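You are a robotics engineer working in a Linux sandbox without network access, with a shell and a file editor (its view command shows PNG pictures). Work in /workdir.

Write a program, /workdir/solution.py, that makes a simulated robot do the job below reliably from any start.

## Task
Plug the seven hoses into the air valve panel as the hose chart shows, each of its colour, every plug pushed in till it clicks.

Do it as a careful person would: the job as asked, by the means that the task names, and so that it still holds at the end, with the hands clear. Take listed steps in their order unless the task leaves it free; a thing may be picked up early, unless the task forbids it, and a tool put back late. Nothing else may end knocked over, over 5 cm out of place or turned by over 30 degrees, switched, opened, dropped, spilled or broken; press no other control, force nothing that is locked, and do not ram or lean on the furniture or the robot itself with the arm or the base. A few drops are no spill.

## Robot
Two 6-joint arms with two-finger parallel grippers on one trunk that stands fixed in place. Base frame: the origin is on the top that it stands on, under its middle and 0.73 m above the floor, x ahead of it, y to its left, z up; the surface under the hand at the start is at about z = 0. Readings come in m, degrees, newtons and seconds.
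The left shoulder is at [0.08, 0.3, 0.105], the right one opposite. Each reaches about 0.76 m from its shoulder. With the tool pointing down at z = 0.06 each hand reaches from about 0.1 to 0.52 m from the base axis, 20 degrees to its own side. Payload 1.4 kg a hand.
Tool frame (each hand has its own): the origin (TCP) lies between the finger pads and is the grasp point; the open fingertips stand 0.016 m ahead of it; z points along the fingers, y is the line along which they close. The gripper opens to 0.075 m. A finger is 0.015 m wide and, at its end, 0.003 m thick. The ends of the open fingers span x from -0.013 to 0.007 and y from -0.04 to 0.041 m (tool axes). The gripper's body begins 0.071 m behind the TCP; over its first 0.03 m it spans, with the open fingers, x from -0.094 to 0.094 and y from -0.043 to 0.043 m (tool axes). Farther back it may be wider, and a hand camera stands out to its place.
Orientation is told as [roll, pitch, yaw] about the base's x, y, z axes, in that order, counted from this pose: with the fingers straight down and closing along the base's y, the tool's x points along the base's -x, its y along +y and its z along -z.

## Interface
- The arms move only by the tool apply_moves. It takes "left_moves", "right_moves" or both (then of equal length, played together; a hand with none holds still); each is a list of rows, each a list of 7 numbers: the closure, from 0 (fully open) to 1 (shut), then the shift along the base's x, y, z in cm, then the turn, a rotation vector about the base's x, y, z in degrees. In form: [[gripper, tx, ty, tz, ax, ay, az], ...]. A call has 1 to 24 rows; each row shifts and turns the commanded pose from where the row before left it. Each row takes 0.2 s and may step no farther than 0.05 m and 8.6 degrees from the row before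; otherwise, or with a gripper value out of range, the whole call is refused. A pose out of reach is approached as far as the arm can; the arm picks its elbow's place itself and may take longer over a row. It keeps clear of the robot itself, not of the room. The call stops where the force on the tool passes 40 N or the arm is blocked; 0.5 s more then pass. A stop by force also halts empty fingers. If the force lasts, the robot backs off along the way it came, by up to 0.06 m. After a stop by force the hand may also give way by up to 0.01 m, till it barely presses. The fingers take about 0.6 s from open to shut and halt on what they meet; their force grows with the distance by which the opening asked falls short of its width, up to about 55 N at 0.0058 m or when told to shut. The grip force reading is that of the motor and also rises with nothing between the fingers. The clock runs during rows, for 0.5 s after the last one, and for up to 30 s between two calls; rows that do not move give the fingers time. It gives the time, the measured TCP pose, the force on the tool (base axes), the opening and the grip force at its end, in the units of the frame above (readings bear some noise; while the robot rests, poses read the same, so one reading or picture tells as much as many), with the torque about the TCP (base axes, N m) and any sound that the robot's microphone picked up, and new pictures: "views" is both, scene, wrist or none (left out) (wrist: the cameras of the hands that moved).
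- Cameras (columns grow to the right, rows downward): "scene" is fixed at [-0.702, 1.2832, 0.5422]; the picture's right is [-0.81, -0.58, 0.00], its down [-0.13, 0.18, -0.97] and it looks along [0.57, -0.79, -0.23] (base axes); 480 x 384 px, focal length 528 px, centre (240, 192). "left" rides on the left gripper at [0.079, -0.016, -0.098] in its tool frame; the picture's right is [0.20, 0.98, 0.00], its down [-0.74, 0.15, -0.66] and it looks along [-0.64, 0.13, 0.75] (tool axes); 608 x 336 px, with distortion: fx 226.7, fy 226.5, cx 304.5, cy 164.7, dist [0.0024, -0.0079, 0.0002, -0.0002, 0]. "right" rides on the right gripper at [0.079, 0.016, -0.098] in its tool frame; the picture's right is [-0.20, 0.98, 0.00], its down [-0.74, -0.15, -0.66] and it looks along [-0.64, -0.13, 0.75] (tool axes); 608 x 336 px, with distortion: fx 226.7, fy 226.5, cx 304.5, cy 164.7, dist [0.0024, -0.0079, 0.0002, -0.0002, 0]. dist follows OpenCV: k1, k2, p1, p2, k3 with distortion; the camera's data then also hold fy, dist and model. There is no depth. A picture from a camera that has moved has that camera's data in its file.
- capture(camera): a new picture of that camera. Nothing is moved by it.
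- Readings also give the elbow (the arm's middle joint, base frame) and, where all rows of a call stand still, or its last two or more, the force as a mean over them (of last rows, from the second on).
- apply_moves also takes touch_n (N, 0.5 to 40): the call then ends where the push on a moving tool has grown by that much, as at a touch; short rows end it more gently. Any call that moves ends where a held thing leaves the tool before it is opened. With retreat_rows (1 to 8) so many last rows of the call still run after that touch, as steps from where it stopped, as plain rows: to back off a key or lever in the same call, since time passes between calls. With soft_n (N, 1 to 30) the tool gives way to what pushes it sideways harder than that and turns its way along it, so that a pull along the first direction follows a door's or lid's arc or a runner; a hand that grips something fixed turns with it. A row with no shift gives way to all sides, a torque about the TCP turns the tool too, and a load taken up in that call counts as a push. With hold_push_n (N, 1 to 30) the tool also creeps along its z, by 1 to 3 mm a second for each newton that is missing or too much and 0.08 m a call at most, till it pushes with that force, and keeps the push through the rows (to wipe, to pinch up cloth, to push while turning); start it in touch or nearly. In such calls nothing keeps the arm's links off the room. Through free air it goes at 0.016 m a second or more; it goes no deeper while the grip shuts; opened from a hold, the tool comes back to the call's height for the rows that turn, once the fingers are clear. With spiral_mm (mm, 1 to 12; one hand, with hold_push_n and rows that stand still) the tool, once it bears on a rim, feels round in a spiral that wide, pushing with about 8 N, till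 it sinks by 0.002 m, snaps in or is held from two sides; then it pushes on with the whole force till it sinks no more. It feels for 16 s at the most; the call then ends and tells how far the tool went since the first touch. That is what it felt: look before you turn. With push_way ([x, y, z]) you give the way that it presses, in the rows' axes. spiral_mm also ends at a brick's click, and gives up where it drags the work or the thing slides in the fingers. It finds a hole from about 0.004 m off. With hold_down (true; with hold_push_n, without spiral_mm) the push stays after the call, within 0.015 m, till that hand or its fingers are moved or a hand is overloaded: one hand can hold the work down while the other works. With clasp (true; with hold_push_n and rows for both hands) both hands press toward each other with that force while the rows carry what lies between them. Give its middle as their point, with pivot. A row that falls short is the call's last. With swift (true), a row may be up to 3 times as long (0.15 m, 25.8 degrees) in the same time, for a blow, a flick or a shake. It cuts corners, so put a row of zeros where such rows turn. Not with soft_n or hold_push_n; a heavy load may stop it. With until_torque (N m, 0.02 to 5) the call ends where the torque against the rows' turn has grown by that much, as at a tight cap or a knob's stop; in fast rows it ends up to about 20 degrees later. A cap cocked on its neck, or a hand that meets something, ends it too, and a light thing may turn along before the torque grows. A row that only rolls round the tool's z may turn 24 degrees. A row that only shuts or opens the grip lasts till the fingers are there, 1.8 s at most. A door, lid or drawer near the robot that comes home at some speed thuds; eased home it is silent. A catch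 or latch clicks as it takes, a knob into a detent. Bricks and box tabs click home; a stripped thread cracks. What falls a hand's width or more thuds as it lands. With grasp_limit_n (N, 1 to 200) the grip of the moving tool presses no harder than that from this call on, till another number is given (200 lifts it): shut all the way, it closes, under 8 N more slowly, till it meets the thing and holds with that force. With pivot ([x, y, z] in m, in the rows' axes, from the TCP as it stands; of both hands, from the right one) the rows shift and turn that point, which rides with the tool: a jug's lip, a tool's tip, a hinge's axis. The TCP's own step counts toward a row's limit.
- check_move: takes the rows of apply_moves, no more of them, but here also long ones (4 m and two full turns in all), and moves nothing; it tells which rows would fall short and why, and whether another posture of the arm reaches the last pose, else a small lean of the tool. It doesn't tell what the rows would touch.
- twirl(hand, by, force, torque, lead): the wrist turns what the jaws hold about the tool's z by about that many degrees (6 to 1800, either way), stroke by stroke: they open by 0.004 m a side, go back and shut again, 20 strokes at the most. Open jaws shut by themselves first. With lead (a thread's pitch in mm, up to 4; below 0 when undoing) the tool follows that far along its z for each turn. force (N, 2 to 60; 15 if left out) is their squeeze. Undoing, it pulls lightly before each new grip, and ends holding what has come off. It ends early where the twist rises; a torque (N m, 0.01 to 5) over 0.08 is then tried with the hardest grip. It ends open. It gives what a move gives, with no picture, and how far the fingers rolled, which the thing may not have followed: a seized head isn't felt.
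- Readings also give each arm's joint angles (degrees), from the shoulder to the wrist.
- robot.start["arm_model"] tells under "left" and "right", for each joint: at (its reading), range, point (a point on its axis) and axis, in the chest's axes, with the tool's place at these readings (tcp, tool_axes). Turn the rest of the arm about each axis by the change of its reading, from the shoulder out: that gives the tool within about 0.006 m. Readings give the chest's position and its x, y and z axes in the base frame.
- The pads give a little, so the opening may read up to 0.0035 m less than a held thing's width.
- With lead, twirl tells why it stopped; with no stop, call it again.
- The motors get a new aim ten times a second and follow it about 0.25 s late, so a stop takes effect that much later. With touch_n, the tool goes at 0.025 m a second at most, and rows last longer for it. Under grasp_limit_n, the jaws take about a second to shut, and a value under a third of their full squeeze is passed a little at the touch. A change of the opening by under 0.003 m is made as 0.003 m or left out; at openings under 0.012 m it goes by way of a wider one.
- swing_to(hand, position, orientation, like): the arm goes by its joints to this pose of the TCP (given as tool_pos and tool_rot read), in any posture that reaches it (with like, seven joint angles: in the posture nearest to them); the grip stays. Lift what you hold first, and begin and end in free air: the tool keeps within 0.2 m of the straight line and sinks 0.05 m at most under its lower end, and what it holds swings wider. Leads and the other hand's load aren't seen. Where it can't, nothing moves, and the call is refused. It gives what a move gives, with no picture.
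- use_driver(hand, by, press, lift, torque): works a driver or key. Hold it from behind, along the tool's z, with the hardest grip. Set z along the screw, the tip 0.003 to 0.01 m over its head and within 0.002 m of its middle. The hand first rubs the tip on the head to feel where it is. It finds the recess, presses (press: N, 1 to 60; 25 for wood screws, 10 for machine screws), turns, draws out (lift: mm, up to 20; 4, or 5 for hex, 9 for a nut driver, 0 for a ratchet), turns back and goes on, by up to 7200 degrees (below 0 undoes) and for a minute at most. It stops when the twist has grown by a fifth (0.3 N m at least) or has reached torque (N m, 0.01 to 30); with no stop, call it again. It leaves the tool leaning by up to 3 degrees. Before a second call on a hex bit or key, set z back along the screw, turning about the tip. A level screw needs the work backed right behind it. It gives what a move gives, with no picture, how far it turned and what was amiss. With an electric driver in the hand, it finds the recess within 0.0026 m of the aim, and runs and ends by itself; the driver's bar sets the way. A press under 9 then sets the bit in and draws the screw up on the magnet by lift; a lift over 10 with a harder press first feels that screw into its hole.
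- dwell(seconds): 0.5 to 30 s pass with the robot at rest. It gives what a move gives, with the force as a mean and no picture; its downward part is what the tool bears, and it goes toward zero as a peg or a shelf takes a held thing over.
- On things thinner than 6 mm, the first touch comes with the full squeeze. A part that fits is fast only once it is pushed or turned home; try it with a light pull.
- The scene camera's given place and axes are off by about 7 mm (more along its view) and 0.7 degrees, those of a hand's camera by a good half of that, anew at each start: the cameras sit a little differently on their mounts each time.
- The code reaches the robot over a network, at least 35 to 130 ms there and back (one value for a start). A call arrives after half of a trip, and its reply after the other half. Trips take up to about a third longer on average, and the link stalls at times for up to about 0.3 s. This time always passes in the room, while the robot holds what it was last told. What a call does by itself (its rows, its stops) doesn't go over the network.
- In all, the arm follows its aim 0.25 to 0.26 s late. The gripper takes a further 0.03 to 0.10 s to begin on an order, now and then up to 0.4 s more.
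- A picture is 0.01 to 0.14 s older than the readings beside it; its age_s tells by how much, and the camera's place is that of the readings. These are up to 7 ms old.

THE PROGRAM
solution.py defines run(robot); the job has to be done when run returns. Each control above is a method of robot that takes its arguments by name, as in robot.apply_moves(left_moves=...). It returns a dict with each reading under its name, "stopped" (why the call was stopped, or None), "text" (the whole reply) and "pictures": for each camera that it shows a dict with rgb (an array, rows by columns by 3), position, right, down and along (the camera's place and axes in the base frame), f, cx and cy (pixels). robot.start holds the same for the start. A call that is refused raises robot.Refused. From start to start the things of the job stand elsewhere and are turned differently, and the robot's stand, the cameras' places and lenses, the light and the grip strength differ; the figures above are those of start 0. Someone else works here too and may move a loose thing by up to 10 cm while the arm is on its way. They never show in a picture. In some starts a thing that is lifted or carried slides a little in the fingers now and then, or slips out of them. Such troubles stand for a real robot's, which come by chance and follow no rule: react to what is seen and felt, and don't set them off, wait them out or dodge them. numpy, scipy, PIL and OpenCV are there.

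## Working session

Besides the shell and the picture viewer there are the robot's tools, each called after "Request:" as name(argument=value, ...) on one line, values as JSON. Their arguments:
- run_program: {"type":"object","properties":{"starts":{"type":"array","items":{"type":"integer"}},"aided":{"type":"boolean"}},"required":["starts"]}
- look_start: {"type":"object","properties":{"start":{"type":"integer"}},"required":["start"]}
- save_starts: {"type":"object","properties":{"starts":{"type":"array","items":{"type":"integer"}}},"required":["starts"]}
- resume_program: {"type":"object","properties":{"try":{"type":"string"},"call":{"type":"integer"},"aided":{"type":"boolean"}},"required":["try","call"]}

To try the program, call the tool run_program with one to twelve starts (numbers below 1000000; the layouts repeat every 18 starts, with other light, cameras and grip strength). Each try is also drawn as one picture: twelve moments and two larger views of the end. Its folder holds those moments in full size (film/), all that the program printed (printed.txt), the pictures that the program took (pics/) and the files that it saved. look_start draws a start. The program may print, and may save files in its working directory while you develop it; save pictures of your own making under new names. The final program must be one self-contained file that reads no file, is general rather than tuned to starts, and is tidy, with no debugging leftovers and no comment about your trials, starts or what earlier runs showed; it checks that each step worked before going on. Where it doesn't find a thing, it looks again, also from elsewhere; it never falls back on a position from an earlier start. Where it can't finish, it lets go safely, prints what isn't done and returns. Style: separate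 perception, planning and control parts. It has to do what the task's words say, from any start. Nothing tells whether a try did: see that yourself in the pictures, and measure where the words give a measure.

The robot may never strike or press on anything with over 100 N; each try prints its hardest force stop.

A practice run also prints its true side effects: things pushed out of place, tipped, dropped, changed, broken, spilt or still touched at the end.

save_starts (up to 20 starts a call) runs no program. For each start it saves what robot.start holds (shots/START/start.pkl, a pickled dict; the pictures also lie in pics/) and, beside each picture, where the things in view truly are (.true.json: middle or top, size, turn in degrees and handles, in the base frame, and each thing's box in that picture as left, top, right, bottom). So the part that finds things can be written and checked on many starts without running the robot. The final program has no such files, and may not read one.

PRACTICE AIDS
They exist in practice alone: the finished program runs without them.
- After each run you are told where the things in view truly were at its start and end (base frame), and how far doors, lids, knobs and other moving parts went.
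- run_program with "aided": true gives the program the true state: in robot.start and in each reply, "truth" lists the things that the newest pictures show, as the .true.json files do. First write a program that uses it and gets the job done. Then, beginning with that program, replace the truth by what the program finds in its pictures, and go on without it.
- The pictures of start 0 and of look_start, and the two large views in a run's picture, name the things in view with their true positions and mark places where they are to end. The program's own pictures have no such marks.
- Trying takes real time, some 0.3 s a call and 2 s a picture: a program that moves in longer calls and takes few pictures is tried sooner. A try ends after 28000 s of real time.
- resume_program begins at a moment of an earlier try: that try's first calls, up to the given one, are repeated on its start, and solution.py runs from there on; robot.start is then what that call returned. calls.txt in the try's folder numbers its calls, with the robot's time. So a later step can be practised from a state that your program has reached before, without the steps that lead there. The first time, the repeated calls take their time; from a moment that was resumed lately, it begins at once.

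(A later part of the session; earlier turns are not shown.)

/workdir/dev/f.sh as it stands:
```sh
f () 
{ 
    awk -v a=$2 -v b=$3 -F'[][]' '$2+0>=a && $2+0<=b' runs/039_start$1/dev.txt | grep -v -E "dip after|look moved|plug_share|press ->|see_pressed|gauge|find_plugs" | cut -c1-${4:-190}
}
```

Request:
run_program(starts=[109,110,111,114,116,118,120,121,122,123,124,125], aided=true)

```text
start 109: the program ran to its end; ended at 1226 s after 752 calls; force stops 4, the hardest at 40 N; side effects: none; picture: runs/044_start109/film.png
truly, at the start (base frame, m): blue air hose middle [0.2, 0.331, 0.003]; blue hose plug middle [0.194, 0.249, 0.006], turned 169.0 degrees; blue hose plug middle [0.238, 0.259, 0.006], turned 172.0 degrees; blue air hose middle [0.278, -0.266, 0.003]; blue hose plug middle [0.213, -0.216, 0.006], turned -161.0 degrees; blue hose plug middle [0.249, -0.189, 0.006], turned -173.0 degrees; blue air hose middle [0.375, -0.291, 0.003]; blue hose plug middle [0.317, -0.233, 0.006], turned -177.0 degrees; blue hose plug middle [0.356, -0.21, 0.006], turned 147.0 degrees; yellow air hose middle [0.317, 0.383, 0.003]; yellow hose plug middle [0.322, 0.277, 0.006], turned 163.0 degrees; yellow hose plug middle [0.365, 0.288, 0.006], turned 171.0 degrees; yellow air hose middle [0.421, -0.355, 0.003]; yellow hose plug middle [0.44, -0.25, 0.006], turned 141.0 degrees; yellow hose plug middle [0.482, -0.268, 0.006], turned 116.0 degrees; red air hose middle [0.44, 0.347, 0.003]
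truly, at the end (base frame, m): blue air hose middle [0.292, -0.068, 0.117]; blue hose plug middle [0.33, -0.115, 0.049], turned -55.0 degrees; blue hose plug middle [0.283, -0.022, 0.049], turned -94.0 degrees; blue air hose middle [0.316, -0.003, 0.098]; blue hose plug middle [0.345, 0.02, 0.049], turned -96.0 degrees; blue hose plug middle [0.283, 0.02, 0.05], turned -98.0 degrees; blue air hose middle [0.312, 0.105, 0.119]; blue hose plug middle [0.33, 0.155, 0.049], turned -150.0 degrees; blue hose plug middle [0.283, 0.062, 0.05], turned -84.0 degrees; yellow air hose middle [0.335, 0.049, 0.072]; yellow hose plug middle [0.375, 0.155, 0.049], turned 29.0 degrees; yellow hose plug middle [0.363, -0.046, 0.049], turned 15.0 degrees; yellow air hose middle [0.339, -0.021, 0.082]; yellow hose plug middle [0.363, 0.086, 0.049], turned 136.0 degrees; red air hose middle [0.402, 0.029, 0.072]; red hose plug middle [0.46, 0.015, 0.049], turned -39.0 degrees
Hose 3-6: the plug could not be turned; trying again.
All seven hoses are plugged in.

start 110: the program ran to its end; ended at 1458 s after 858 calls; force stops 2, the hardest at 40 N; side effects: none; picture: runs/044_start110/film.png
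truly, at the start (base frame, m): blue air hose middle [0.168, 0.238, 0.003]; blue hose plug middle [0.15, 0.158, 0.006], turned 160.0 degrees; blue hose plug middle [0.195, 0.161, 0.006], turned 164.0 degrees; blue air hose middle [0.213, -0.31, 0.003]; blue hose plug middle [0.253, -0.239, 0.006], turned 138.0 degrees; blue air hose middle [0.33, -0.332, 0.003]; blue hose plug middle [0.309, -0.253, 0.006], turned 162.0 degrees; blue hose plug middle [0.354, -0.254, 0.006], turned 150.0 degrees; yellow air hose middle [0.277, 0.346, 0.003]; yellow hose plug middle [0.281, 0.24, 0.006], turned 162.0 degrees; yellow hose plug middle [0.324, 0.251, 0.006], turned 170.0 degrees; yellow air hose middle [0.393, -0.353, 0.003]; yellow hose plug middle [0.399, -0.247, 0.006], turned 136.0 degrees; yellow hose plug middle [0.442, -0.259, 0.006], turned 138.0 degrees; red air hose middle [0.456, 0.354, 0.003]; red hose plug middle [0.422, 0.269, 0.006], turned 147.0 degrees
truly, at the end (base frame, m): blue air hose middle [0.272, -0.064, 0.095]; blue hose plug middle [0.33, -0.115, 0.049], turned -115.0 degrees; blue hose plug middle [0.283, -0.022, 0.049], turned -78.0 degrees; blue hose plug middle [0.283, 0.02, 0.049], turned -43.0 degrees; blue air hose middle [0.321, 0.101, 0.112]; blue hose plug middle [0.33, 0.155, 0.049], turned -149.0 degrees; blue hose plug middle [0.283, 0.062, 0.05], turned -67.0 degrees; yellow air hose middle [0.341, 0.059, 0.059]; yellow hose plug middle [0.375, 0.155, 0.049], turned -149.0 degrees; yellow air hose middle [0.341, -0.01, 0.074]; yellow hose plug middle [0.375, -0.114, 0.05], turned -146.0 degrees; red air hose middle [0.422, 0.009, 0.129]; red hose plug middle [0.46, 0.015, 0.049], turned -66.0 degrees; red air hose middle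 [0.391, 0.103, 0.072]
Hose 2-9: the other plug of the hose in socket 2 was not found; trying again.
Hose 2-9: a pose is out of reach; trying again.
Hose 1-4: the fingers did not close on the plug's body; trying again.
All seven hoses are plugged in.

start 111: the program ran to its end; ended at 1117 s after 666 calls; force stops 1, the hardest at 40 N; side effects: none; picture: runs/044_start111/film.png
truly, at the start (base frame, m): blue air hose middle [0.223, 0.256, 0.003]; blue hose plug middle [0.156, 0.208, 0.006], turned 119.0 degrees; blue hose plug middle [0.191, 0.18, 0.006], turned 122.0 degrees; blue hose plug middle [0.173, -0.108, 0.006], turned 160.0 degrees; blue hose plug middle [0.218, -0.111, 0.006], turned 148.0 degrees; blue air hose middle [0.339, -0.278, 0.006]; blue hose plug middle [0.32, -0.198, 0.007], turned 9.0 degrees; blue hose plug middle [0.364, -0.203, 0.006], turned -2.0 degrees; yellow air hose middle [0.343, 0.348, 0.003]; yellow hose plug middle [0.318, 0.245, 0.006], turned 147.0 degrees; yellow hose plug middle [0.363, 0.243, 0.006], turned 154.0 degrees; yellow air hose middle [0.397, -0.366, 0.003]; yellow hose plug middle [0.357, -0.267, 0.006], turned 92.0 degrees; yellow hose plug middle [0.402, -0.26, 0.006], turned 163.0 degrees; red air hose middle [0.421, 0.367, 0.003]; red hose plug middle [0.417, 0.276, 0.006], turned 167.0 degrees
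truly, at the end (base frame, m): blue air hose middle [0.309, -0.06, 0.119]; blue hose plug middle [0.33, -0.115, 0.049], turned -76.0 degrees; blue hose plug middle [0.283, -0.022, 0.049], turned -78.0 degrees; blue air hose middle [0.313, -0.008, 0.078]; blue hose plug middle [0.345, 0.02, 0.049], turned -87.0 degrees; blue hose plug middle [0.283, 0.02, 0.049], turned -100.0 degrees; blue air hose middle [0.285, 0.13, 0.095]; blue hose plug middle [0.283, 0.063, 0.049], turned 110.0 degrees; blue hose plug middle [0.33, 0.155, 0.049], turned -161.0 degrees; yellow air hose middle [0.34, 0.041, 0.069]; yellow hose plug middle [0.375, 0.155, 0.049], turned 25.0 degrees; yellow hose plug middle [0.363, -0.046, 0.049], turned 40.0 degrees; yellow air hose middle [0.342, -0.022, 0.078]; yellow hose plug middle [0.375, -0.115, 0.049], turned -143.0 degrees; yellow hose plug middle [0.363, 0.086, 0.049], turned -164.0 degrees; red air hose middle [0.412, 0.025, 0.089]
Hose 1-4: the blue plug is no longer where it was; trying again.
All seven hoses are plugged in.

start 114: the program ran to its end; ended at 1342 s after 843 calls; force stops 0; side effects: none; picture: runs/044_start114/film.png
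truly, at the start (base frame, m): blue air hose middle [0.173, 0.296, 0.003]; blue air hose middle [0.238, -0.292, 0.003]; blue hose plug middle [0.197, -0.222, 0.006], turned 178.0 degrees; blue hose plug middle [0.24, -0.21, 0.006], turned 166.0 degrees; blue air hose middle [0.375, -0.334, 0.003]; blue hose plug middle [0.326, -0.268, 0.006], turned -176.0 degrees; blue hose plug middle [0.368, -0.252, 0.006], turned 172.0 degrees; yellow air hose middle [0.335, 0.346, 0.003]; yellow hose plug middle [0.337, 0.239, 0.006], turned 145.0 degrees; yellow air hose middle [0.49, -0.35, 0.003]; yellow hose plug middle [0.467, -0.246, 0.006], turned 152.0 degrees; yellow hose plug middle [0.512, -0.246, 0.006], turned 154.0 degrees; red air hose middle [0.484, 0.367, 0.003]; red hose plug middle [0.417, 0.303, 0.006], turned 123.0 degrees; red hose plug middle [0.455, 0.28, 0.006], turned 126.0 degrees; red air hose middle [0.611, 0.351, 0.003]
truly, at the end (base frame, m): blue air hose middle [0.277, -0.066, 0.105]; blue hose plug middle [0.33, -0.115, 0.049], turned -112.0 degrees; blue hose plug middle [0.283, -0.022, 0.049], turned -85.0 degrees; blue air hose middle [0.302, 0.003, 0.101]; blue hose plug middle [0.345, 0.02, 0.049], turned -138.0 degrees; blue hose plug middle [0.283, 0.02, 0.049], turned -104.0 degrees; blue air hose middle [0.307, 0.101, 0.119]; blue hose plug middle [0.283, 0.062, 0.05], turned -106.0 degrees; yellow air hose middle [0.332, 0.047, 0.097]; yellow hose plug middle [0.363, -0.046, 0.049], turned -71.0 degrees; yellow air hose middle [0.339, -0.02, 0.079]; red air hose middle [0.435, -0.018, 0.061]; red hose plug middle [0.389, -0.002, 0.049], turned 166.0 degrees; red hose plug middle [0.46, 0.015, 0.049], turned -169.0 degrees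; red air hose middle [0.451, 0.082, 0.073]; red hose plug middle [0.389, 0.042, 0.049], turned -55.0 degrees
Hose 2-9: the plug could not be turned; trying again.
All seven hoses are plugged in.

start 116: the program ran to its end; ended at 1123 s after 666 calls; force stops 3, the hardest at 40 N; side effects: none; picture: runs/044_start116/film.png
truly, at the start (base frame, m): blue air hose middle [0.235, 0.38, 0.003]; blue hose plug middle [0.236, 0.298, 0.006], turned 173.0 degrees; blue hose plug middle [0.279, 0.311, 0.006], turned 177.0 degrees; blue hose plug middle [0.17, -0.161, 0.006], turned 142.0 degrees; blue air hose middle [0.361, -0.323, 0.003]; blue hose plug middle [0.332, -0.246, 0.006], turned 168.0 degrees; blue hose plug middle [0.377, -0.242, 0.006], turned 156.0 degrees; yellow air hose middle [0.316, 0.367, 0.003]; yellow hose plug middle [0.321, 0.26, 0.006], turned 163.0 degrees; yellow hose plug middle [0.364, 0.272, 0.006], turned 171.0 degrees; yellow air hose middle [0.44, -0.322, 0.003]; yellow hose plug middle [0.432, -0.215, 0.006], turned 144.0 degrees; yellow hose plug middle [0.477, -0.222, 0.006], turned 146.0 degrees; red air hose middle [0.41, 0.339, 0.003]; red hose plug middle [0.414, 0.247, 0.006], turned 171.0 degrees; red hose plug middle [0.457, 0.26, 0.006], turned 175.0 degrees
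truly, at the end (base frame, m): blue air hose middle [0.288, 0.125, 0.094]; blue hose plug middle [0.33, 0.155, 0.049], turned 78.0 degrees; blue hose plug middle [0.283, 0.062, 0.049], turned -99.0 degrees; blue hose plug middle [0.283, -0.022, 0.049], turned -71.0 degrees; blue air hose middle [0.314, -0.005, 0.082]; blue hose plug middle [0.283, 0.021, 0.05], turned -98.0 degrees; yellow air hose middle [0.338, 0.041, 0.069]; yellow hose plug middle [0.375, 0.155, 0.049], turned 26.0 degrees; yellow air hose middle [0.342, -0.022, 0.081]; yellow hose plug middle [0.363, 0.086, 0.049], turned -147.0 degrees; red air hose middle [0.425, 0.099, 0.116]; red hose plug middle [0.46, 0.145, 0.049], turned -90.0 degrees
Hose 1-4: the blue plug is no longer where it was; trying again.
All seven hoses are plugged in.

start 118: the program ran to its end; ended at 1199 s after 747 calls; force stops 0; side effects: none; picture: runs/044_start118/film.png
truly, at the start (base frame, m): blue hose plug middle [0.14, -0.136, 0.006], turned -174.0 degrees; blue hose plug middle [0.18, -0.114, 0.006], turned -170.0 degrees; blue air hose middle [0.241, -0.576, 0.003]; blue hose plug middle [0.18, -0.521, 0.006], turned 160.0 degrees; blue hose plug middle [0.218, -0.497, 0.006], turned 163.0 degrees; blue air hose middle [0.271, -0.606, 0.005]; blue hose plug middle [0.266, -0.524, 0.007], turned 172.0 degrees; blue hose plug middle [0.309, -0.534, 0.007], turned 167.0 degrees; yellow air hose middle [0.32, 0.073, 0.003]; yellow air hose middle [0.375, -0.612, 0.003]; yellow hose plug middle [0.344, -0.51, 0.006], turned 157.0 degrees; yellow hose plug middle [0.389, -0.506, 0.006], turned 159.0 degrees; red air hose middle [0.441, 0.079, 0.003]; red hose plug middle [0.396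, -0.001, 0.006], turned 140.0 degrees; red hose plug middle [0.439, -0.013, 0.006], turned 143.0 degrees; red air hose middle [0.633, 0.013, 0.003]
truly, at the end (base frame, m): blue air hose middle [0.322, -0.314, 0.085]; blue hose plug middle [0.345, -0.28, 0.049], turned 129.0 degrees; blue hose plug middle [0.283, -0.28, 0.049], turned -117.0 degrees; blue air hose middle [0.334, -0.199, 0.109]; blue hose plug middle [0.283, -0.238, 0.049], turned 65.0 degrees; blue hose plug middle [0.33, -0.145, 0.049], turned -25.0 degrees; blue air hose middle [0.288, -0.372, 0.103]; blue hose plug middle [0.283, -0.322, 0.049], turned 97.0 degrees; blue hose plug middle [0.33, -0.415, 0.049], turned -35.0 degrees; yellow air hose middle [0.363, -0.246, 0.06]; yellow hose plug middle [0.363, -0.346, 0.049], turned 55.0 degrees; yellow hose plug middle [0.375, -0.145, 0.049], turned -146.0 degrees; yellow air hose middle [0.381, -0.288, 0.092]; yellow hose plug middle [0.363, -0.214, 0.049], turned 172.0 degrees; yellow hose plug middle [0.375, -0.415, 0.049], turned -4.0 degrees; red air hose middle [0.437, -0.308, 0.124]
Hose 11-13: the plug could not be turned; trying again.
All seven hoses are plugged in.

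start 120: the program ran to its end; ended at 69 s after 30 calls; force stops 0; side effects: none; picture: runs/044_start120/film.png
truly, at the start (base frame, m): blue air hose middle [0.231, 0.359, 0.003]; blue air hose middle [0.313, -0.297, 0.003]; yellow air hose middle [0.368, 0.355, 0.003]; yellow hose plug middle [0.332, 0.254, 0.006], turned 141.0 degrees; yellow hose plug middle [0.377, 0.248, 0.006], turned 149.0 degrees; yellow air hose middle [0.439, -0.332, 0.003]; yellow hose plug middle [0.442, -0.225, 0.006], turned 138.0 degrees; yellow hose plug middle [0.486, -0.236, 0.006], turned 140.0 degrees; red air hose middle [0.436, 0.328, 0.003]; red hose plug middle [0.415, 0.239, 0.006], turned 156.0 degrees; red hose plug middle [0.46, 0.24, 0.006], turned 159.0 degrees; red air hose middle [0.509, 0.394, 0.003]; red hose plug middle [0.499, 0.303, 0.006], turned 163.0 degrees; red hose plug middle [0.544, 0.309, 0.006], turned 166.0 degrees; hose chart middle [0.638, -0.01, 0.133], turned -97.0 degrees
truly, at the end (base frame, m): blue air hose middle [0.231, 0.359, 0.003]; blue hose plug middle [0.223, 0.278, 0.006], turned 168.0 degrees; blue hose plug middle [0.267, 0.286, 0.006], turned 171.0 degrees; yellow air hose middle [0.368, 0.355, 0.003]; yellow hose plug middle [0.332, 0.254, 0.006], turned 141.0 degrees; yellow hose plug middle [0.377, 0.248, 0.006], turned 149.0 degrees; yellow air hose middle [0.439, -0.332, 0.003]; red air hose middle [0.436, 0.328, 0.003]; red hose plug middle [0.415, 0.239, 0.006], turned 156.0 degrees; red hose plug middle [0.46, 0.24, 0.006], turned 159.0 degrees; red air hose middle [0.509, 0.394, 0.003]; red hose plug middle [0.499, 0.303, 0.006], turned 163.0 degrees; red hose plug middle [0.544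, 0.309, 0.006], turned 166.0 degrees
~~~^^^^^^^^^^^^^^^^^^^^^^^^^^^^^^^^^^^^^^^^^^^^^^^^^^^^^^^^
  File "solution.py", line 1816, in seatings_of
    _, at, axes = kinematics.chain(kinematics.inverse(tool))
                  ~~~~~~~~~~~~~~~~^^^^^^^^^^^^^^^^^^^^^^^^^^
  File "solution.py", line 209, in chain
    a = np.radians(q)
TypeError: loop of ufunc does not support argument 0 of type NoneType which has no callable radians method

start 121: the program ran to its end; ended at 1879 s after 1167 calls; force stops 3, the hardest at 43 N; side effects: none; picture: runs/044_start121/film.png
truly, at the start (base frame, m): blue air hose middle [0.128, 0.474, 0.003]; blue hose plug middle [0.135, 0.392, 0.006], turned 179.0 degrees; blue hose plug middle [0.177, 0.409, 0.006], turned -178.0 degrees; blue air hose middle [0.127, 0.036, 0.003]; blue hose plug middle [0.109, 0.116, 0.006], turned 160.0 degrees; yellow air hose middle [0.277, 0.561, 0.003]; yellow hose plug middle [0.319, 0.463, 0.006], turned -176.0 degrees; yellow hose plug middle [0.355, 0.489, 0.006], turned -168.0 degrees; yellow air hose middle [0.512, -0.113, 0.003]; yellow hose plug middle [0.428, -0.047, 0.006], turned -169.0 degrees; yellow hose plug middle [0.463, -0.018, 0.006], turned -167.0 degrees; red air hose middle [0.409, 0.58, 0.003]; red hose plug middle [0.401, 0.489, 0.006], turned 164.0 degrees; red hose plug middle [0.445, 0.496, 0.006], turned 167.0 degrees; red air hose middle [0.499, 0.579, 0.003]; red hose plug middle [0.561, 0.511, 0.006], turned -174.0 degrees
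truly, at the end (base frame, m): blue air hose middle [0.318, 0.111, 0.069]; blue hose plug middle [0.329, 0.085, 0.049], turned -178.0 degrees; blue hose plug middle [0.283, 0.178, 0.049], turned 103.0 degrees; blue air hose middle [0.31, 0.259, 0.093]; blue hose plug middle [0.345, 0.22, 0.049], turned -44.0 degrees; blue hose plug middle [0.283, 0.22, 0.052], turned -60.0 degrees; blue air hose middle [0.293, 0.331, 0.073]; blue hose plug middle [0.283, 0.262, 0.049], turned -175.0 degrees; blue hose plug middle [0.33, 0.355, 0.049], turned 14.0 degrees; yellow air hose middle [0.349, 0.259, 0.073]; yellow hose plug middle [0.375, 0.355, 0.049], turned 30.0 degrees; yellow hose plug middle [0.363, 0.154, 0.049], turned 6.0 degrees; yellow air hose middle [0.375, 0.161, 0.074]; yellow hose plug middle [0.375, 0.085, 0.049], turned -138.0 degrees; yellow hose plug middle [0.363, 0.286, 0.049], turned -107.0 degrees; red air hose middle [0.431, 0.197, 0.128]
Hose 7-8: the fingers did not get down to the plug; trying again.
Hose 7-8: the plug did not go into socket 8; trying again.
Hose 7-8: the plug could not be brought upright; trying again.
Hose 2-9: the left arm was held up; trying again.
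Hose 1-4: the fingers did not close on the plug's body; trying again.
Hose 1-4: the fingers did not close on the plug's body; trying again.
Hose 3-6: the plug did not turn between the fingers; trying again.
All seven hoses are plugged in.

start 122: the program ran to its end; ended at 27 s after 12 calls; force stops 0; side effects: none; picture: runs/044_start122/film.png
truly, at the start (base frame, m): blue air hose middle [0.211, 0.203, 0.003]; blue hose plug middle [0.174, 0.13, 0.006], turned 146.0 degrees; blue hose plug middle [0.218, 0.121, 0.006], turned 149.0 degrees; blue air hose middle [0.328, -0.324, 0.003]; blue hose plug middle [0.361, -0.249, 0.006], turned 143.0 degrees; yellow air hose middle [0.316, 0.353, 0.003]; yellow hose plug middle [0.334, 0.248, 0.006], turned 170.0 degrees; yellow hose plug middle [0.375, 0.264, 0.006], turned 178.0 degrees; yellow air hose middle [0.453, -0.324, 0.003]; yellow hose plug middle [0.466, -0.218, 0.006], turned 132.0 degrees; yellow hose plug middle [0.509, -0.233, 0.006], turned 134.0 degrees; red air hose middle [0.45, 0.328, 0.003]; red hose plug middle [0.423, 0.24, 0.006], turned 152.0 degrees; red hose plug middle [0.468, 0.238, 0.006], turned 156.0 degrees; red air hose middle [0.528, 0.376, 0.003]; red hose plug middle [0.521, 0.285, 0.006], turned 165.0 degrees
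truly, at the end (base frame, m): blue air hose middle [0.211, 0.203, 0.003]; blue hose plug middle [0.174, 0.13, 0.006], turned 146.0 degrees; blue hose plug middle [0.218, 0.121, 0.006], turned 149.0 degrees; blue hose plug middle [0.361, -0.249, 0.006], turned 143.0 degrees; yellow air hose middle [0.316, 0.353, 0.003]; yellow hose plug middle [0.334, 0.248, 0.006], turned 170.0 degrees; yellow hose plug middle [0.375, 0.264, 0.006], turned 178.0 degrees; yellow air hose middle [0.453, -0.324, 0.003]; yellow hose plug middle [0.466, -0.218, 0.006], turned 132.0 degrees; yellow hose plug middle [0.509, -0.233, 0.006], turned 134.0 degrees; red air hose middle [0.45, 0.328, 0.003]; red hose plug middle [0.423, 0.24, 0.006], turned 152.0 degrees; red hose plug middle [0.468, 0.238, 0.006], turned 156.0 degrees; red air hose middle [0.528, 0.376, 0.003]; red hose plug middle [0.521, 0.285, 0.006], turned 165.0 degrees; red hose plug middle [0.566, 0.293, 0.006], turned 169.0 degrees
~~~^^^^^^^^^^^^^^^^^^^^^^^^^^^^^^^^^^^^^^^^^^^^^^^^^^^^^^^^
  File "solution.py", line 1816, in seatings_of
    _, at, axes = kinematics.chain(kinematics.inverse(tool))
                  ~~~~~~~~~~~~~~~~^^^^^^^^^^^^^^^^^^^^^^^^^^
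  File "solution.py", line 209, in chain
    a = np.radians(q)
TypeError: loop of ufunc does not support argument 0 of type NoneType which has no callable radians method

start 123: the program ran to its end; ended at 1406 s after 854 calls; force stops 0; side effects: none; picture: runs/044_start123/film.png
truly, at the start (base frame, m): blue air hose middle [0.253, 0.335, 0.003]; blue hose plug middle [0.235, 0.255, 0.006], turned 132.0 degrees; blue air hose middle [0.216, -0.262, 0.003]; blue hose plug middle [0.181, -0.188, 0.006], turned 173.0 degrees; blue hose plug middle [0.226, -0.18, 0.006], turned 161.0 degrees; blue air hose middle [0.329, -0.23, 0.003]; blue hose plug middle [0.315, -0.15, 0.006], turned 157.0 degrees; blue hose plug middle [0.36, -0.155, 0.006], turned 145.0 degrees; yellow air hose middle [0.338, 0.424, 0.003]; yellow hose plug middle [0.323, 0.318, 0.006], turned 152.0 degrees; yellow hose plug middle [0.368, 0.321, 0.006], turned 160.0 degrees; yellow air hose middle [0.397, -0.27, 0.003]; yellow hose plug middle [0.44, -0.172, 0.006], turned 116.0 degrees; yellow hose plug middle [0.477, -0.198, 0.006], turned 118.0 degrees; red air hose middle [0.442, 0.381, 0.003]; red hose plug middle [0.422, 0.292, 0.006], turned 157.0 degrees
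truly, at the end (base frame, m): blue air hose middle [0.334, 0.089, 0.098]; blue hose plug middle [0.345, 0.07, 0.049], turned -146.0 degrees; blue hose plug middle [0.283, 0.07, 0.049], turned -103.0 degrees; blue air hose middle [0.33, -0.012, 0.113]; blue hose plug middle [0.283, 0.028, 0.049], turned -98.0 degrees; blue air hose middle [0.294, 0.152, 0.117]; blue hose plug middle [0.283, 0.112, 0.049], turned -90.0 degrees; yellow air hose middle [0.354, 0.098, 0.075]; yellow hose plug middle [0.375, 0.205, 0.049], turned -153.0 degrees; yellow air hose middle [0.383, 0.038, 0.072]; yellow hose plug middle [0.363, 0.136, 0.049], turned -74.0 degrees; red air hose middle [0.426, 0.05, 0.129]; red hose plug middle [0.46, 0.065, 0.049], turned -55.0 degrees; red hose plug middle [0.389, 0.048, 0.049], turned -78.0 degrees; red air hose middle [0.423, 0.14, 0.106]; red hose plug middle [0.389, 0.092, 0.049], turned -160.0 degrees
Hose 7-8: a pose is out of reach; trying again.
Hose 7-8: the plug could not be brought upright; trying again.
Hose 7-8: the plug could not be brought upright; trying again.
All seven hoses are plugged in.

start 124: the program ran to its end; ended at 1433 s after 824 calls; force stops 1, the hardest at 40 N; side effects: none; picture: runs/044_start124/film.png
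truly, at the start (base frame, m): blue air hose middle [0.06, 0.544, 0.003]; blue air hose middle [0.228, -0.032, 0.004]; blue hose plug middle [0.161, 0.015, 0.007], turned 39.0 degrees; blue hose plug middle [0.196, 0.043, 0.007], turned 39.0 degrees; blue air hose middle [0.242, -0.03, 0.006]; blue hose plug middle [0.263, 0.05, 0.007], turned -130.0 degrees; blue hose plug middle [0.299, 0.027, 0.007], turned 136.0 degrees; yellow air hose middle [0.294, 0.656, 0.003]; yellow hose plug middle [0.278, 0.55, 0.006], turned 152.0 degrees; yellow hose plug middle [0.323, 0.553, 0.006], turned 160.0 degrees; yellow air hose middle [0.371, -0.1, 0.003]; yellow hose plug middle [0.34, 0.002, 0.006], turned 157.0 degrees; red air hose middle [0.402, 0.631, 0.003]; red hose plug middle [0.364, 0.547, 0.006], turned 144.0 degrees; red hose plug middle [0.408, 0.539, 0.006], turned 148.0 degrees; red air hose middle [0.51, 0.604, 0.003]
truly, at the end (base frame, m): blue air hose middle [0.245, 0.341, 0.079]; blue hose plug middle [0.233, 0.312, 0.049], turned 53.0 degrees; blue air hose middle [0.278, 0.206, 0.072]; blue hose plug middle [0.233, 0.228, 0.049], turned -105.0 degrees; blue hose plug middle [0.28, 0.135, 0.05], turned 2.0 degrees; blue air hose middle [0.252, 0.311, 0.067]; blue hose plug middle [0.233, 0.27, 0.05], turned -61.0 degrees; blue hose plug middle [0.295, 0.27, 0.05], turned -120.0 degrees; yellow air hose middle [0.36, 0.298, 0.077]; yellow hose plug middle [0.313, 0.204, 0.049], turned 122.0 degrees; yellow hose plug middle [0.325, 0.405, 0.049], turned -151.0 degrees; yellow air hose middle [0.338, 0.261, 0.083]; yellow hose plug middle [0.313, 0.336, 0.049], turned 169.0 degrees; red air hose middle [0.382, 0.219, 0.085]; red hose plug middle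 [0.41, 0.265, 0.049], turned -167.0 degrees; red air hose middle [0.369, 0.385, 0.084]
Hose 1-4: the plug could not be brought upright; trying again.
Hose 1-4: the fingers did not close on the plug's body; trying again.
Hose 3-6: the blue plug is no longer where it was; trying again.
Hose 3-6: the right arm was held up; trying again.
Hose 3-6: the blue plug has moved; trying again.
Hose 3-6: the fingers did not close on the plug's body; trying again.
All seven hoses are plugged in.

start 125: the program ran to its end; ended at 1458 s after 870 calls; force stops 0; side effects: none; picture: runs/044_start125/film.png
truly, at the start (base frame, m): blue air hose middle [0.174, 0.295, 0.003]; blue hose plug middle [0.201, 0.217, 0.006], turned 164.0 degrees; blue hose plug middle [0.144, -0.137, 0.006], turned -179.0 degrees; blue hose plug middle [0.187, -0.124, 0.006], turned 168.0 degrees; blue air hose middle [0.369, -0.251, 0.003]; blue hose plug middle [0.313, -0.192, 0.006], turned -169.0 degrees; blue hose plug middle [0.353, -0.171, 0.006], turned 179.0 degrees; yellow air hose middle [0.307, 0.451, 0.003]; yellow hose plug middle [0.305, 0.345, 0.006], turned 159.0 degrees; yellow hose plug middle [0.349, 0.353, 0.006], turned 167.0 degrees; yellow air hose middle [0.446, -0.29, 0.003]; yellow hose plug middle [0.413, -0.189, 0.006], turned 158.0 degrees; yellow hose plug middle [0.458, -0.184, 0.006], turned 160.0 degrees; red air hose middle [0.461, 0.393, 0.003]; red hose plug middle [0.412, 0.315, 0.006], turned 137.0 degrees; red hose plug middle [0.455, 0.301, 0.006], turned 140.0 degrees
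truly, at the end (base frame, m): blue air hose middle [0.325, 0.15, 0.101]; blue hose plug middle [0.283, 0.112, 0.049], turned -105.0 degrees; blue hose plug middle [0.33, 0.205, 0.05], turned -171.0 degrees; blue air hose middle [0.329, -0.015, 0.115]; blue hose plug middle [0.33, -0.065, 0.049], turned 19.0 degrees; blue hose plug middle [0.283, 0.028, 0.049], turned -74.0 degrees; blue air hose middle [0.307, 0.039, 0.081]; blue hose plug middle [0.345, 0.07, 0.049], turned -122.0 degrees; blue hose plug middle [0.283, 0.07, 0.049], turned -98.0 degrees; yellow air hose middle [0.411, 0.097, 0.093]; yellow hose plug middle [0.363, 0.004, 0.049], turned 124.0 degrees; yellow air hose middle [0.378, 0.033, 0.119]; yellow hose plug middle [0.375, -0.065, 0.049], turned -125.0 degrees; yellow hose plug middle [0.363, 0.136, 0.049], turned -34.0 degrees; red air hose middle [0.415, 0.062, 0.059]; red hose plug middle [0.46, 0.065, 0.049], turned 172.0 degrees
Hose 7-8: the plug has slipped out; trying again.
Hose 2-9: the plug could not be turned; trying again.
All seven hoses are plugged in.
```

```bash
cd /workdir; grep -n "\.inverse(\(tool\|Pose\|self\.rest\|insertion\|swivel\)\|calibration\.joints\|\.joints(self.side\|kinematics.inverse" src/*.py | cut -c1-170; grep -n "def joints" -A32 src/c_track.py; tail -32 runs/044_start122/dev.txt | grep -E "File|Error"
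```

```text
src/c_track.py:248:        q = self.kinematics[side].inverse(tool.shifted(-self._shift(side)))
src/c_track.py:253:        q = self.kinematics[side].inverse(tool.shifted(-self._shift(side)))
src/f_plan.py:23:        lifted = kinematics.inverse(Pose(np.r_[tool.p[:2], max(level, tool.p[2])] + shift - inward * out,
src/f_plan.py:78:            q = kinematics.inverse(tool)
src/f_plan.py:407:                _, at, axes = kinematics.chain(kinematics.inverse(tool))
src/f_plan.py:431:            goal = kinematics.inverse(insertion.tool(self.world, held))
src/f_plan.py:481:            start = calibration.kinematics[side].inverse(swivel.pose(self.world, held, 0.0)[0])
src/g_arm.py:52:        self.q = self.kinematics.inverse(read_pose(reply, self.side))
src/h_hand.py:25:        q = self.calibration.joints(self.side, tool)
src/i_job.py:83:                    hand.run(joint_line(arm.q, arm.kinematics.inverse(tool)))
src/i_job.py:86:                hand.run(joint_line(arm.q, arm.kinematics.inverse(self.rest_pose(side))))
246:    def joints(self, side, tool):
247-        """The joint readings at which the tool truly has this pose, or None."""
248-        q = self.kinematics[side].inverse(tool.shifted(-self._shift(side)))
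249-        return None if q is None else q - self._joint_error(side, q - self._joint_error(side, q))
250-
251-    def margin(self, side, tool):
252-        """Degrees that the joints keep from their limits at this pose; quick and rough."""
253-        q = self.kinematics[side].inverse(tool.shifted(-self._shift(side)))
254-        offsets = np.degrees(self.state[self._span(side)][self.OFFSET])
255-        return -90.0 if q is None else self.kinematics[side].margin(q - offsets)
256-
257-    def camera(self, side, q):
258-        return self.tool(side, q) @ self.mount(side)
259-
260-    def arm_moved(self, side, q):
261-        travel = np.abs(q - self.last_q.get(side, q)).max()
262-        self.last_q[side] = q
263-        rest = np.arange(self.DRIFT.start, self.SLACK.stop)
264-        index, keep = self._span(side).start + rest, math.exp(-travel / 30)
265-        self.state[index] *= keep
266-        self.covariance[index] *= keep
267-        self.covariance[:, index] *= keep
268-        self.covariance[index, index] += (1 - keep ** 2) * self.SPREADS[rest] ** 2
269-
270-    def strained(self, side):
271-        """A copy that allows for this arm being bent by a push."""
272-        other = copy.copy(self)
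273-        other.state, other.covariance = self.state.copy(), self.covariance.copy()
274-        slack = self._span(side).start + np.arange(self.SLACK.start, self.SLACK.stop)
275-        other.covariance[slack, slack] += 0.008 ** 2
276-        return other
277-
278-    def place_panel(self, place):
  File "solution.py", line 2736, in plug_in
  File "solution.py", line 2717, in pick
  File "solution.py", line 2918, in _gr2
  File "solution.py", line 1946, in grasp
  File "solution.py", line 1903, in ending_cost
  File "solution.py", line 1870, in swivels
  File "solution.py", line 1831, in insertion_cost
  File "solution.py", line 1802, in seatings
  File "solution.py", line 1816, in seatings_of
  File "solution.py", line 209, in chain
TypeError: loop of ufunc does not support argument 0 of type NoneType which has no callable radians method
```

```bash
cd /workdir; python3 dev/att.py 044 121 124 123 110 | cut -c1-200
```

```text
== 044_start110 ['END sim 1458 real 4171 pics 171']
  14 t  29 r12-14 1 l z 6 tilt 90 phi 170 lean 10 side  1 c  6.7 gap -1 |170 W25>80 170 83 I5 ? 82. 83.. OK
  51 t 105 r12-14 2 l z10 tilt 75 phi 170 lean  5 side  0 c  3.7 gap 34 |170 W25>80 170 80 I12 79. 80. OK
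  89 t 167 r12-14 U l from 5 phi 70 lean 20 I14 67. 69.. OK
 118 t 207 r11-13 1 l z 6 tilt 90 phi 170 lean 15 side 11 c  4.3 gap -1 |170 W25>80 170 77 I13 77. 78.. OK
 158 t 276 r11-13 2 l z 8 tilt 83 phi 170 lean  4 side  2 c  4.1 gap 34 |171 W25>80 171 82 I11 83. 84.. OK
 198 t 344 y5-10 1 l z 6 tilt 90 phi  10 lean 10 side  2 c  3.3 gap -1 |10 W25>80 10 83 I5 82. 82.. OK
 235 t 416 y5-10 2 l z 7 tilt 89 phi 170 lean  9 side  1 c  3.6 gap 45 |170 W25>80 170 ? 80 I10 77. 77.. OK
 277 t 490 y7-8 1 r z 6 tilt 91 phi 170 lean 10 side  0 c  6.9 gap -1 |170 W25>80 170 78 I7 ? 77. ? 78.. OK
 316 t 562 y7-8 2 r z 7 tilt 90 phi 170 lean 11 side  4 c  5.5 gap 32 |171 W25>70 171 75 I8 ? 78 replan N70>60 ? 80 73 I8 ? 73.. 72.... OK
 383 t 670 b2-9 1 r z 6 tilt 91 phi 170 lean 11 side  2 c  5.6 gap -1 |170 W25>80 170 79 I2 78. 79.. OK
 420 t 730 b2-9  FAIL plug_in: other plug of the hose in sock
 441 t 794 b2-9 U l from 2 phi 70 lean 20 I2 70. 70.. OK
 468 t 841 b2-9 2 l z21 tilt 59 phi 170 lean 22 side  2 c  6.1 gap 27 |170 W25>90 170 ? 91 I9 ? 86. ? 89......... ? 91. ? 90............ ? 90. ? 95........ ? 95. ? 106 FAIL joints: se is out of reach
 628 t1046 b2-9 2 r z18 tilt 53 phi  20 lean 47 side 38 c  6.4 gap 10 |23 N55>90 23 78 I9 78. ? 78.. OK
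 671 t1129 b1-4 1 r z 6 tilt 90 phi 170 lean 10 side  4 c  5.1 gap -1 |170 W25>80 170 76 I1 76. 75.. OK
 706 t1188 b1-4 2 l z26 tilt  8 phi  40 lean 53 side  7 c  5.2 gap  5 FAIL take: fingers did not close on the p
 731 t1238 b1-4 2 l z26 tilt  8 phi  40 lean 50 side  6 c  7.6 gap  2 |43 N70>80 43 76 I4 76. 75.. OK
 773 t1307 b3-6 1 l z 6 tilt 90 phi 170 lean 11 side  5 c  4.9 gap -1 |170 W25>90 170 89 I3 89. 90.. OK
 811 t1372 b3-6 2 r z10 tilt 73 phi  10 lean 16 side 14 c  4.0 gap 15 |9 N55>70 9 74 I6 75. 74.. OK
== 044_start121 ['END sim 1879 real 5436 pics 232']
  38 t  65 r12-14 1 l z 6 tilt 90 phi   0 lean  1 side  1 c  7.9 gap -1 |1 W25>80 1 84 I5 83. 83.. OK
  77 t 139 r12-14 2 l z 9 tilt 76 phi 170 lean  7 side  5 c  3.1 gap 26 |170 W25>80 170 88 I12 ? 87. 89.. OK
 120 t 212 r12-14 U l from 5 phi 70 lean 20 I14 70. 70.. OK
 146 t 251 r11-13 1 l z 6 tilt 90 phi   0 lean 11 side 11 c  5.1 gap -1 |0 W25>80 0 77 I13 76. 76.. OK
 187 t 318 r11-13 2 l z10 tilt 74 phi   0 lean 16 side  4 c  3.4 gap 17 |-0 W25>90 -0 92 I11 91. 90.. OK
 225 t 377 y5-10 1 l z 6 tilt 91 phi 170 lean 11 side  2 c  3.4 gap -1 |170 W25>80 170 78 I5 78. 79.. OK
 261 t 446 y5-10 2 l z 7 tilt 90 phi 170 lean 11 side  3 c  3.4 gap 35 |171 W25>80 171 78 I10 ? 79.. ? 79.. OK
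 301 t 514 y7-8 1 r z 7 tilt 89 phi 160 lean 19 side  0 c  7.2 gap -1 |161 W25>70 161 72 I7 70. 69............. 63. 61. 60 OK
 413 t 665 y7-8 2 l z 7 tilt 90 phi 170 lean 10 side  0 c  5.7 gap 45 FAIL take: fingers did not get down to th
 433 t 708 y7-8 2 l z15 tilt 92 phi 170 lean 14 side  6 c  6.7 gap 18 |172 W25>80 172 78 W70>60 79 58 N55>80 62 90 I8 ? 91.. ? 91 ? 91. ? 87.............. ? 87. ? 85.............. ? 85. ? 87..........
 623 t 954 y7-8 2 l z10 tilt 91 phi 170 lean 11 side  3 c  6.0 gap 26 |169 W25>80 169 83 W70>70 82 74 W70>90 73 ? 112 FAIL plug_in: plug could not be brought upri
 673 t1040 y7-8 U l from 7 phi 80 lean 10 I7 ? 80.. ? 80... OK
 710 t1093 y7-8 2 l z 9 tilt103 phi 170 lean 24 side  1 c 10.2 gap 19 |170 W25>80 170 94 W70>80 94 ? 84 N70>70 92 81 I8 81.. 84 83. 84.. OK
 784 t1218 b2-9 1 l z 7 tilt 89 phi   0 lean  1 side  1 c  6.9 gap -1 |0 W25>80 0 84 I2 ? 84. 83.. OK
 817 t1275 b2-9 2 l z34 tilt  0 phi  50 lean 38 side  5 c  4.6 gap 10 |46 N70>70 FAIL run: left arm was held up
 838 t1319 b2-9 2 l z32 tilt 26 phi 120 lean 16 side 14 c  9.8 gap 14 |121 N70>80 121 ? 79 I9 81.. 82.. OK
 877 t1383 b1-4 1 l z 6 tilt 90 phi   0 lean  0 side  0 c 11.2 gap -1 |1 W25>80 1 ? 80 I3 86. 85. OK
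 921 t1451 b1-4 2 l z32 tilt 11 phi  40 lean 54 side 11 c  4.5 gap  8 FAIL take: fingers did not close on the p
 933 t1474 b1-4 2 l z26 tilt  8 phi  40 lean 54 side  7 c  4.3 gap 12 |41 N55>80 41 77 I1 ? 79. 76. OK
 977 t1552 b1-4 U l from 3 phi 80 lean 10 FAIL unplug: fingers did not close on the p
1001 t1592 b1-4 U l from 3 phi 80 lean 10 I4 77. 78.. OK
1030 t1634 b3-6 1 l z 6 tilt 90 phi  10 lean 10 side  0 c  4.9 gap -1 |10 W25>80 10 81 I3 83. 82.. OK
1068 t1701 b3-6 2 r z18 tilt 63 phi 170 lean 19 side  6 c  4.1 gap 29 |170 W25>70 170 FAIL stand_up: plug did not turn between the 
1115 t1791 b3-6 2 l z14 tilt108 phi 170 lean 35 side 21 c  6.7 gap 11 |172 W25>80 172 80 I6 79. 79.. OK
== 044_start123 ['END sim 1406 real 4384 pics 167']
  12 t  24 r12-14 1 l z 6 tilt 90 phi 170 lean 11 side  4 c  8.4 gap -1 |170 W25>80 170 ? 79 I5 78. 78.. OK
  47 t  95 r12-14 2 l z 9 tilt 77 phi 160 lean  7 side  0 c  3.0 gap 29 |160 W25>80 160 79 I12 79. 80.. OK
  84 t 154 r12-14 U l from 5 phi 70 lean 20 I14 66. 69... OK
 114 t 195 r11-13 1 l z 6 tilt 90 phi   0 lean  7 side  7 c  4.3 gap -1 |0 W25>80 0 80 I13 80. 81.. OK
 151 t 255 r11-13 2 l z10 tilt 73 phi   0 lean 17 side  1 c  3.4 gap 17 |-2 N40>90 -2 91 I11 91. 90.. OK
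 187 t 316 y5-10 1 l z 6 tilt 90 phi   0 lean  0 side  0 c  3.6 gap -1 |0 W25>80 0 77 I5 71. 71.. OK
 220 t 372 y5-10 2 l z 7 tilt 90 phi 170 lean 10 side  3 c  3.7 gap 43 |170 W25>80 170 79 I10 78.. 81... OK
 262 t 439 y7-8 1 r z 7 tilt 89 phi 170 lean 10 side  0 c  8.0 gap -1 |170 W25>80 170 80 I7 78. 79.. OK
 305 t 513 y7-8 2 r z 7 tilt 90 phi 170 lean 11 side  5 c  7.4 gap 31 |170 W25>60 170 66 I8 ? 67. ? 69.......... FAIL joints: se is out of reach
 377 t 619 y7-8 2 r z 8 tilt 83 phi 160 lean 15 side  7 c  7.5 gap 30 |160 W25>60 160 ? 60 I8 ? 68 replan FAIL plug_in: plug could not be brought upri
 410 t 683 y7-8 2 r z 7 tilt 91 phi 170 lean 12 side  6 c  8.6 gap 17 |170 W25>60 170 69 FAIL plug_in: plug could not be brought upri
 439 t 734 y7-8 U r from 7 phi 80 lean 10 I6 ? 80. ? 80.. OK
 463 t 790 y7-8 2 r z 9 tilt104 phi   0 lean 14 side  1 c  5.0 gap  9 |1 N25>80 1 88 I7 87. 87...... OK
 518 t 867 y7-8 U l from 6 phi 70 lean 20 I8 61. ? 61. 61.. OK
 554 t 920 b2-9 1 l z 7 tilt 90 phi 170 lean 10 side  1 c  6.0 gap -1 |170 W25>80 170 76 I2 75. 77.. OK
 593 t 982 b2-9 2 r z26 tilt  0 phi  40 lean 52 side  0 c  5.4 gap  9 |41 N55>70 41 62 I9 ? 59. ? 59....... OK
 660 t1085 b1-4 1 r z 7 tilt 89 phi 160 lean 20 side  0 c  6.2 gap -1 |161 W25>70 161 62 I1 ? 60. 61...... OK
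 707 t1156 b1-4 2 l z20 tilt 46 phi  20 lean 31 side 17 c  2.9 gap 13 |20 N55>80 20 73 I4 73. 72... OK
 754 t1233 b3-6 1 r z 6 tilt 90 phi 170 lean 10 side  1 c  6.2 gap -1 |170 W25>80 170 78 I3 76. 78... OK
 799 t1306 b3-6 2 l z25 tilt 22 phi  30 lean 49 side 17 c  4.2 gap 15 |29 N55>70 29 60 I6 60. 59.. OK
== 044_start124 ['END sim 1433 real 4250 pics 185']
  13 t  29 r12-14 1 l z 6 tilt 90 phi   0 lean  5 side  5 c  7.4 gap -1 |1 W25>80 1 86 I13 86. 85.. OK
  50 t  96 r12-14 2 l z 7 tilt 91 phi   0 lean  1 side  1 c  2.9 gap 14 |1 N40>70 1 68 I14 68. 69.. OK
  88 t 161 r12-14 U l from 13 phi 70 lean 20 I12 70. 71.. OK
 113 t 193 r11-13 1 l z 6 tilt 89 phi   0 lean 10 side 10 c  5.6 gap -1 |1 W25>80 1 71 I13 71. 69 69. 70.. OK
 151 t 253 r11-13 2 l z 9 tilt 76 phi   0 lean 15 side  4 c  3.3 gap 20 |0 W25>90 0 90 I11 89. 90.. OK
 193 t 322 y5-10 1 l z 6 tilt 89 phi   0 lean  1 side  1 c  3.8 gap -1 |1 W25>80 1 82 I5 81. 82.. OK
 230 t 378 y5-10 2 l z10 tilt 89 phi   0 lean  3 side  3 c  3.7 gap 34 |-0 W25>80 -0 82 I10 80. 81.. OK
 269 t 442 y7-8 1 l z 7 tilt 89 phi   0 lean  6 side  6 c  5.7 gap -1 |0 W25>80 0 81 I7 81. 82.. OK
 305 t 503 y7-8 2 l z 7 tilt 92 phi   0 lean  4 side  4 c  5.2 gap 32 |-0 N25>80 -0 81 I8 81. 81.. OK
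 345 t 565 b2-9 1 l z 7 tilt 90 phi   0 lean  5 side  5 c 17.7 gap -1 |1 W25>80 1 82 I2 81. 83. OK
 381 t 634 b2-9 2 l z49 tilt 27 phi  10 lean 59 side 16 c  5.8 gap 10 |9 N55>70 9 61 I9 58. 56.... OK
 431 t 713 b1-4 1 l z 6 tilt 89 phi   0 lean  2 side  2 c 17.3 gap -1 |0 W25>80 0 82 I4 81. 81. OK
 467 t 769 b1-4 2 l z23 tilt 34 phi  40 lean 55 side 33 c  7.1 gap  0 |40 N55>80 40 ? 87 I1 ? 87. ? 87........ ? 87 ? 87... ? 87 ? 106 replan FAIL run: left arm was held up
 549 t 892 b1-4 2 l z34 tilt  8 phi  60 lean 22 side  4 c  4.0 gap  6 FAIL take: fingers did not close on the p
 578 t 951 b1-4 2 l z29 tilt 39 phi 150 lean 21 side  3 c 12.1 gap 11 |152 W55>90 152 80 I1 ? 80. 79. 80. OK
 634 t1048 b3-6 1 l z 6 tilt 91 phi   0 lean  2 side  2 c  5.3 gap -1 FAIL take: blue plug is no longer where i
 639 t1062 b3-6 1 l z 7 tilt 90 phi   0 lean  1 side  1 c  6.6 gap -1 |1 W25>90 1 92 I3 91. 91.. OK
 684 t1135 b3-6 2 r z24 tilt 57 phi  90 lean 56 side 55 c  7.5 gap  9 FAIL run: right arm was held up
 702 t1189 b3-6 2 l z65 tilt 50 phi 170 lean 34 side 14 c  4.5 gap 43 FAIL take: blue plug has moved
 724 t1261 b3-6 2 l z22 tilt 61 phi 150 lean 29 side 29 c 17.7 gap -2 FAIL take: fingers did not close on the p
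 749 t1313 b3-6 U l from 3 phi 80 lean 10 I6 79. 80.. OK
 776 t1356 b3-6 2 l z12 tilt 68 phi 170 lean 15 side  8 c  6.3 gap 27 |170 W25>90 170 90 I3 90. 89. OK
```

```bash
cd /workdir; sed -i 's/039_start/044_start/' dev/f.sh; awk -F'[][]' '$2+0>=490 && $2+0<=560' runs/044_start110/dev.txt | grep -v -E "look moved|plug_share|find_plugs|travel" | cut -c1-150 | head -60
```

```text
[491]   lean short [ 2.8 -2.1  2.3] [-0.7 -2.3  3. ] [-0.9 -2.3  2.9] [-1.1 -2.4  2.9] [-2.  -2.4  3.2] grip 6.0 w 12.5
[494]   points_back -> False 
[494]    UNCLEAR p[ 0.9  0.4 22.7] phi 88 along -12.2
[494]   measure_held -> p[ 0.3  0.  18.2] phi 91 along -7.7 w 11.8 | truth d[-1.  0. -6.] tilt 14 (est 2) 
[494]  insert 9 [345.  19.  70.] h -120 lean 1 land None curl None
[497]    UNCLEAR p[ 1.4  0.4 23.1] phi 86 along -12.6
[497]   measure_held -> p[ 1.4  0.4 23.1] phi 86 along -12.6 w 11.8 | truth d[-1. -0. -1.] tilt 12 (est 6) 
[500]    dip after 2 nudges from [ 5.  -3.9  7.2] to [ 4.2 -2.3  0.3] tilt [0.5 7.3] F [-3.6  3.7  6.1]
[501]    see_pressed -> flex [-0.2  0.3  0.9] rot [ 0.1  0.  -0. ] F [-3.6  3.7  6.1] (1.9s)
[501]     UNCLEAR p[-0.1  0.4 24.1] phi 89 along -13.6
[501]    measure_held -> p[-0.1  0.4 24.1] phi 89 along -13.6 w 11.8 | truth d[-0.  2.  0.] tilt 11 (est 4) 
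[501]   gauge -> True (16.8s)
[507]   dip after 3 nudges from [ 0.5 -0.6  3.9] to [-0.7  0.9 -1.1] tilt [-0.6  5.2] F [-0.8 -0.7  3.1]
[508]   dip after 0 nudges from [-0.7  0.9 -1.1] to [-1.   1.  -1.4] tilt [-0.7  5.3] F [-3.4  2.5  5.7]
[513]   dip after 3 nudges from [ 1.2 -0.5  3.8] to [ 0.9  0.1 -0.6] tilt [-0.6  5. ] F [-2.   0.8  2.6]
[516]   dip after 1 nudges from [ 0.8 -1.5  5.3] to [ 0.3 -0.4 -0.5] tilt [-0.8  4.8] F [-0.6  0.3  3.1]
[519]   dip after 1 nudges from [-0.8 -1.6  3.4] to [-0.8 -1.3 -0.6] tilt [-1.   4.6] F [-1.3 -1.   1.7]
[524]   dip after 3 nudges from [1.7 0.5 5.3] to [ 0.9  1.7 -1. ] tilt [-1.3  4.6] F [-2.7  2.   1.8]
[525]   dip after 0 nudges from [ 0.9  1.7 -1. ] to [ 1.2  1.5 -1.6] tilt [-1.4  4.6] F [-4.   2.5  6.8]
[528]   dip after 1 nudges from [-1.4 -0.   1.7] to [-2.6  0.4 -0.4] tilt [-1.9  4. ] F [-1.5  0.7  3.6]
[532]   dip after 2 nudges from [ 1.6 -2.7  4.4] to [ 1.9 -1.3 -0.5] tilt [-1.7  3.9] F [-2.3  1.1  4.7]
[536]    UNCLEAR p[-0.3  0.  23.8] phi 91 along -13.3
[536]   measure_held -> p[-0.3  0.  23.8] phi 91 along -13.3 w 11.8 | truth d[ 1.  1. -1.] tilt 15 (est 2) 
[539]    dip after 2 nudges from [-3.8  1.8  7.2] to [-4.6  2.7 -0.8] tilt [-2.5 -0.5] F [-3.8  2.1  2.6]
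[540]    see_pressed -> flex [ 0.3 -0.1  1. ] rot [ 0.  -0.1 -0. ] F [-3.8  2.1  2.6] (2.3s)
[540]     UNCLEAR p[-0.1  0.3 23.9] phi 90 along -13.4
[540]    measure_held -> p[-0.1  0.3 23.9] phi 90 along -13.4 w 11.8 | truth d[-0.  1.  0.] tilt 15 (est 2) 
[540]   gauge -> True (15.2s)
[545]   dip after 2 nudges from [ 0.3 -0.9  6.2] to [ 0.1  0.1 -1. ] tilt [-2.2  0.8] F [-0.7  1.4  3. ]
[546]   dip after 0 nudges from [ 0.1  0.1 -1. ] to [-0.3  0.  -1.6] tilt [-2.4  0.9] F [-3.4  3.1  6.8]
[549]   dip after 1 nudges from [-0.5 -1.6  4.4] to [-0.5 -1.1 -0.1] tilt [-2.4  0.4] F [0.3 0.6 1.1]
[553]   dip after 2 nudges from [0.1 0.1 4.4] to [-0.7  0.1  1.3] tilt [-2.2  0.3] F [ 0.2 -0.1  2.1]
[554]   dip after 0 nudges from [-0.7  0.1  1.3] to [-1.1  0.4 -1.4] tilt [-2.4  0.6] F [-2.6  1.8  5.3]
[557]   dip after 1 nudges from [ 2.3 -0.8  5.6] to [ 1.1 -0.1 -0.9] tilt [-2.4  0.6] F [-3.   2.9 -0.9]
[558]   dip after 0 nudges from [ 1.1 -0.1 -0.9] to [ 1.1 -0.2 -1.6] tilt [-2.4  0.6] F [-2.6  2.1  5.5]
```

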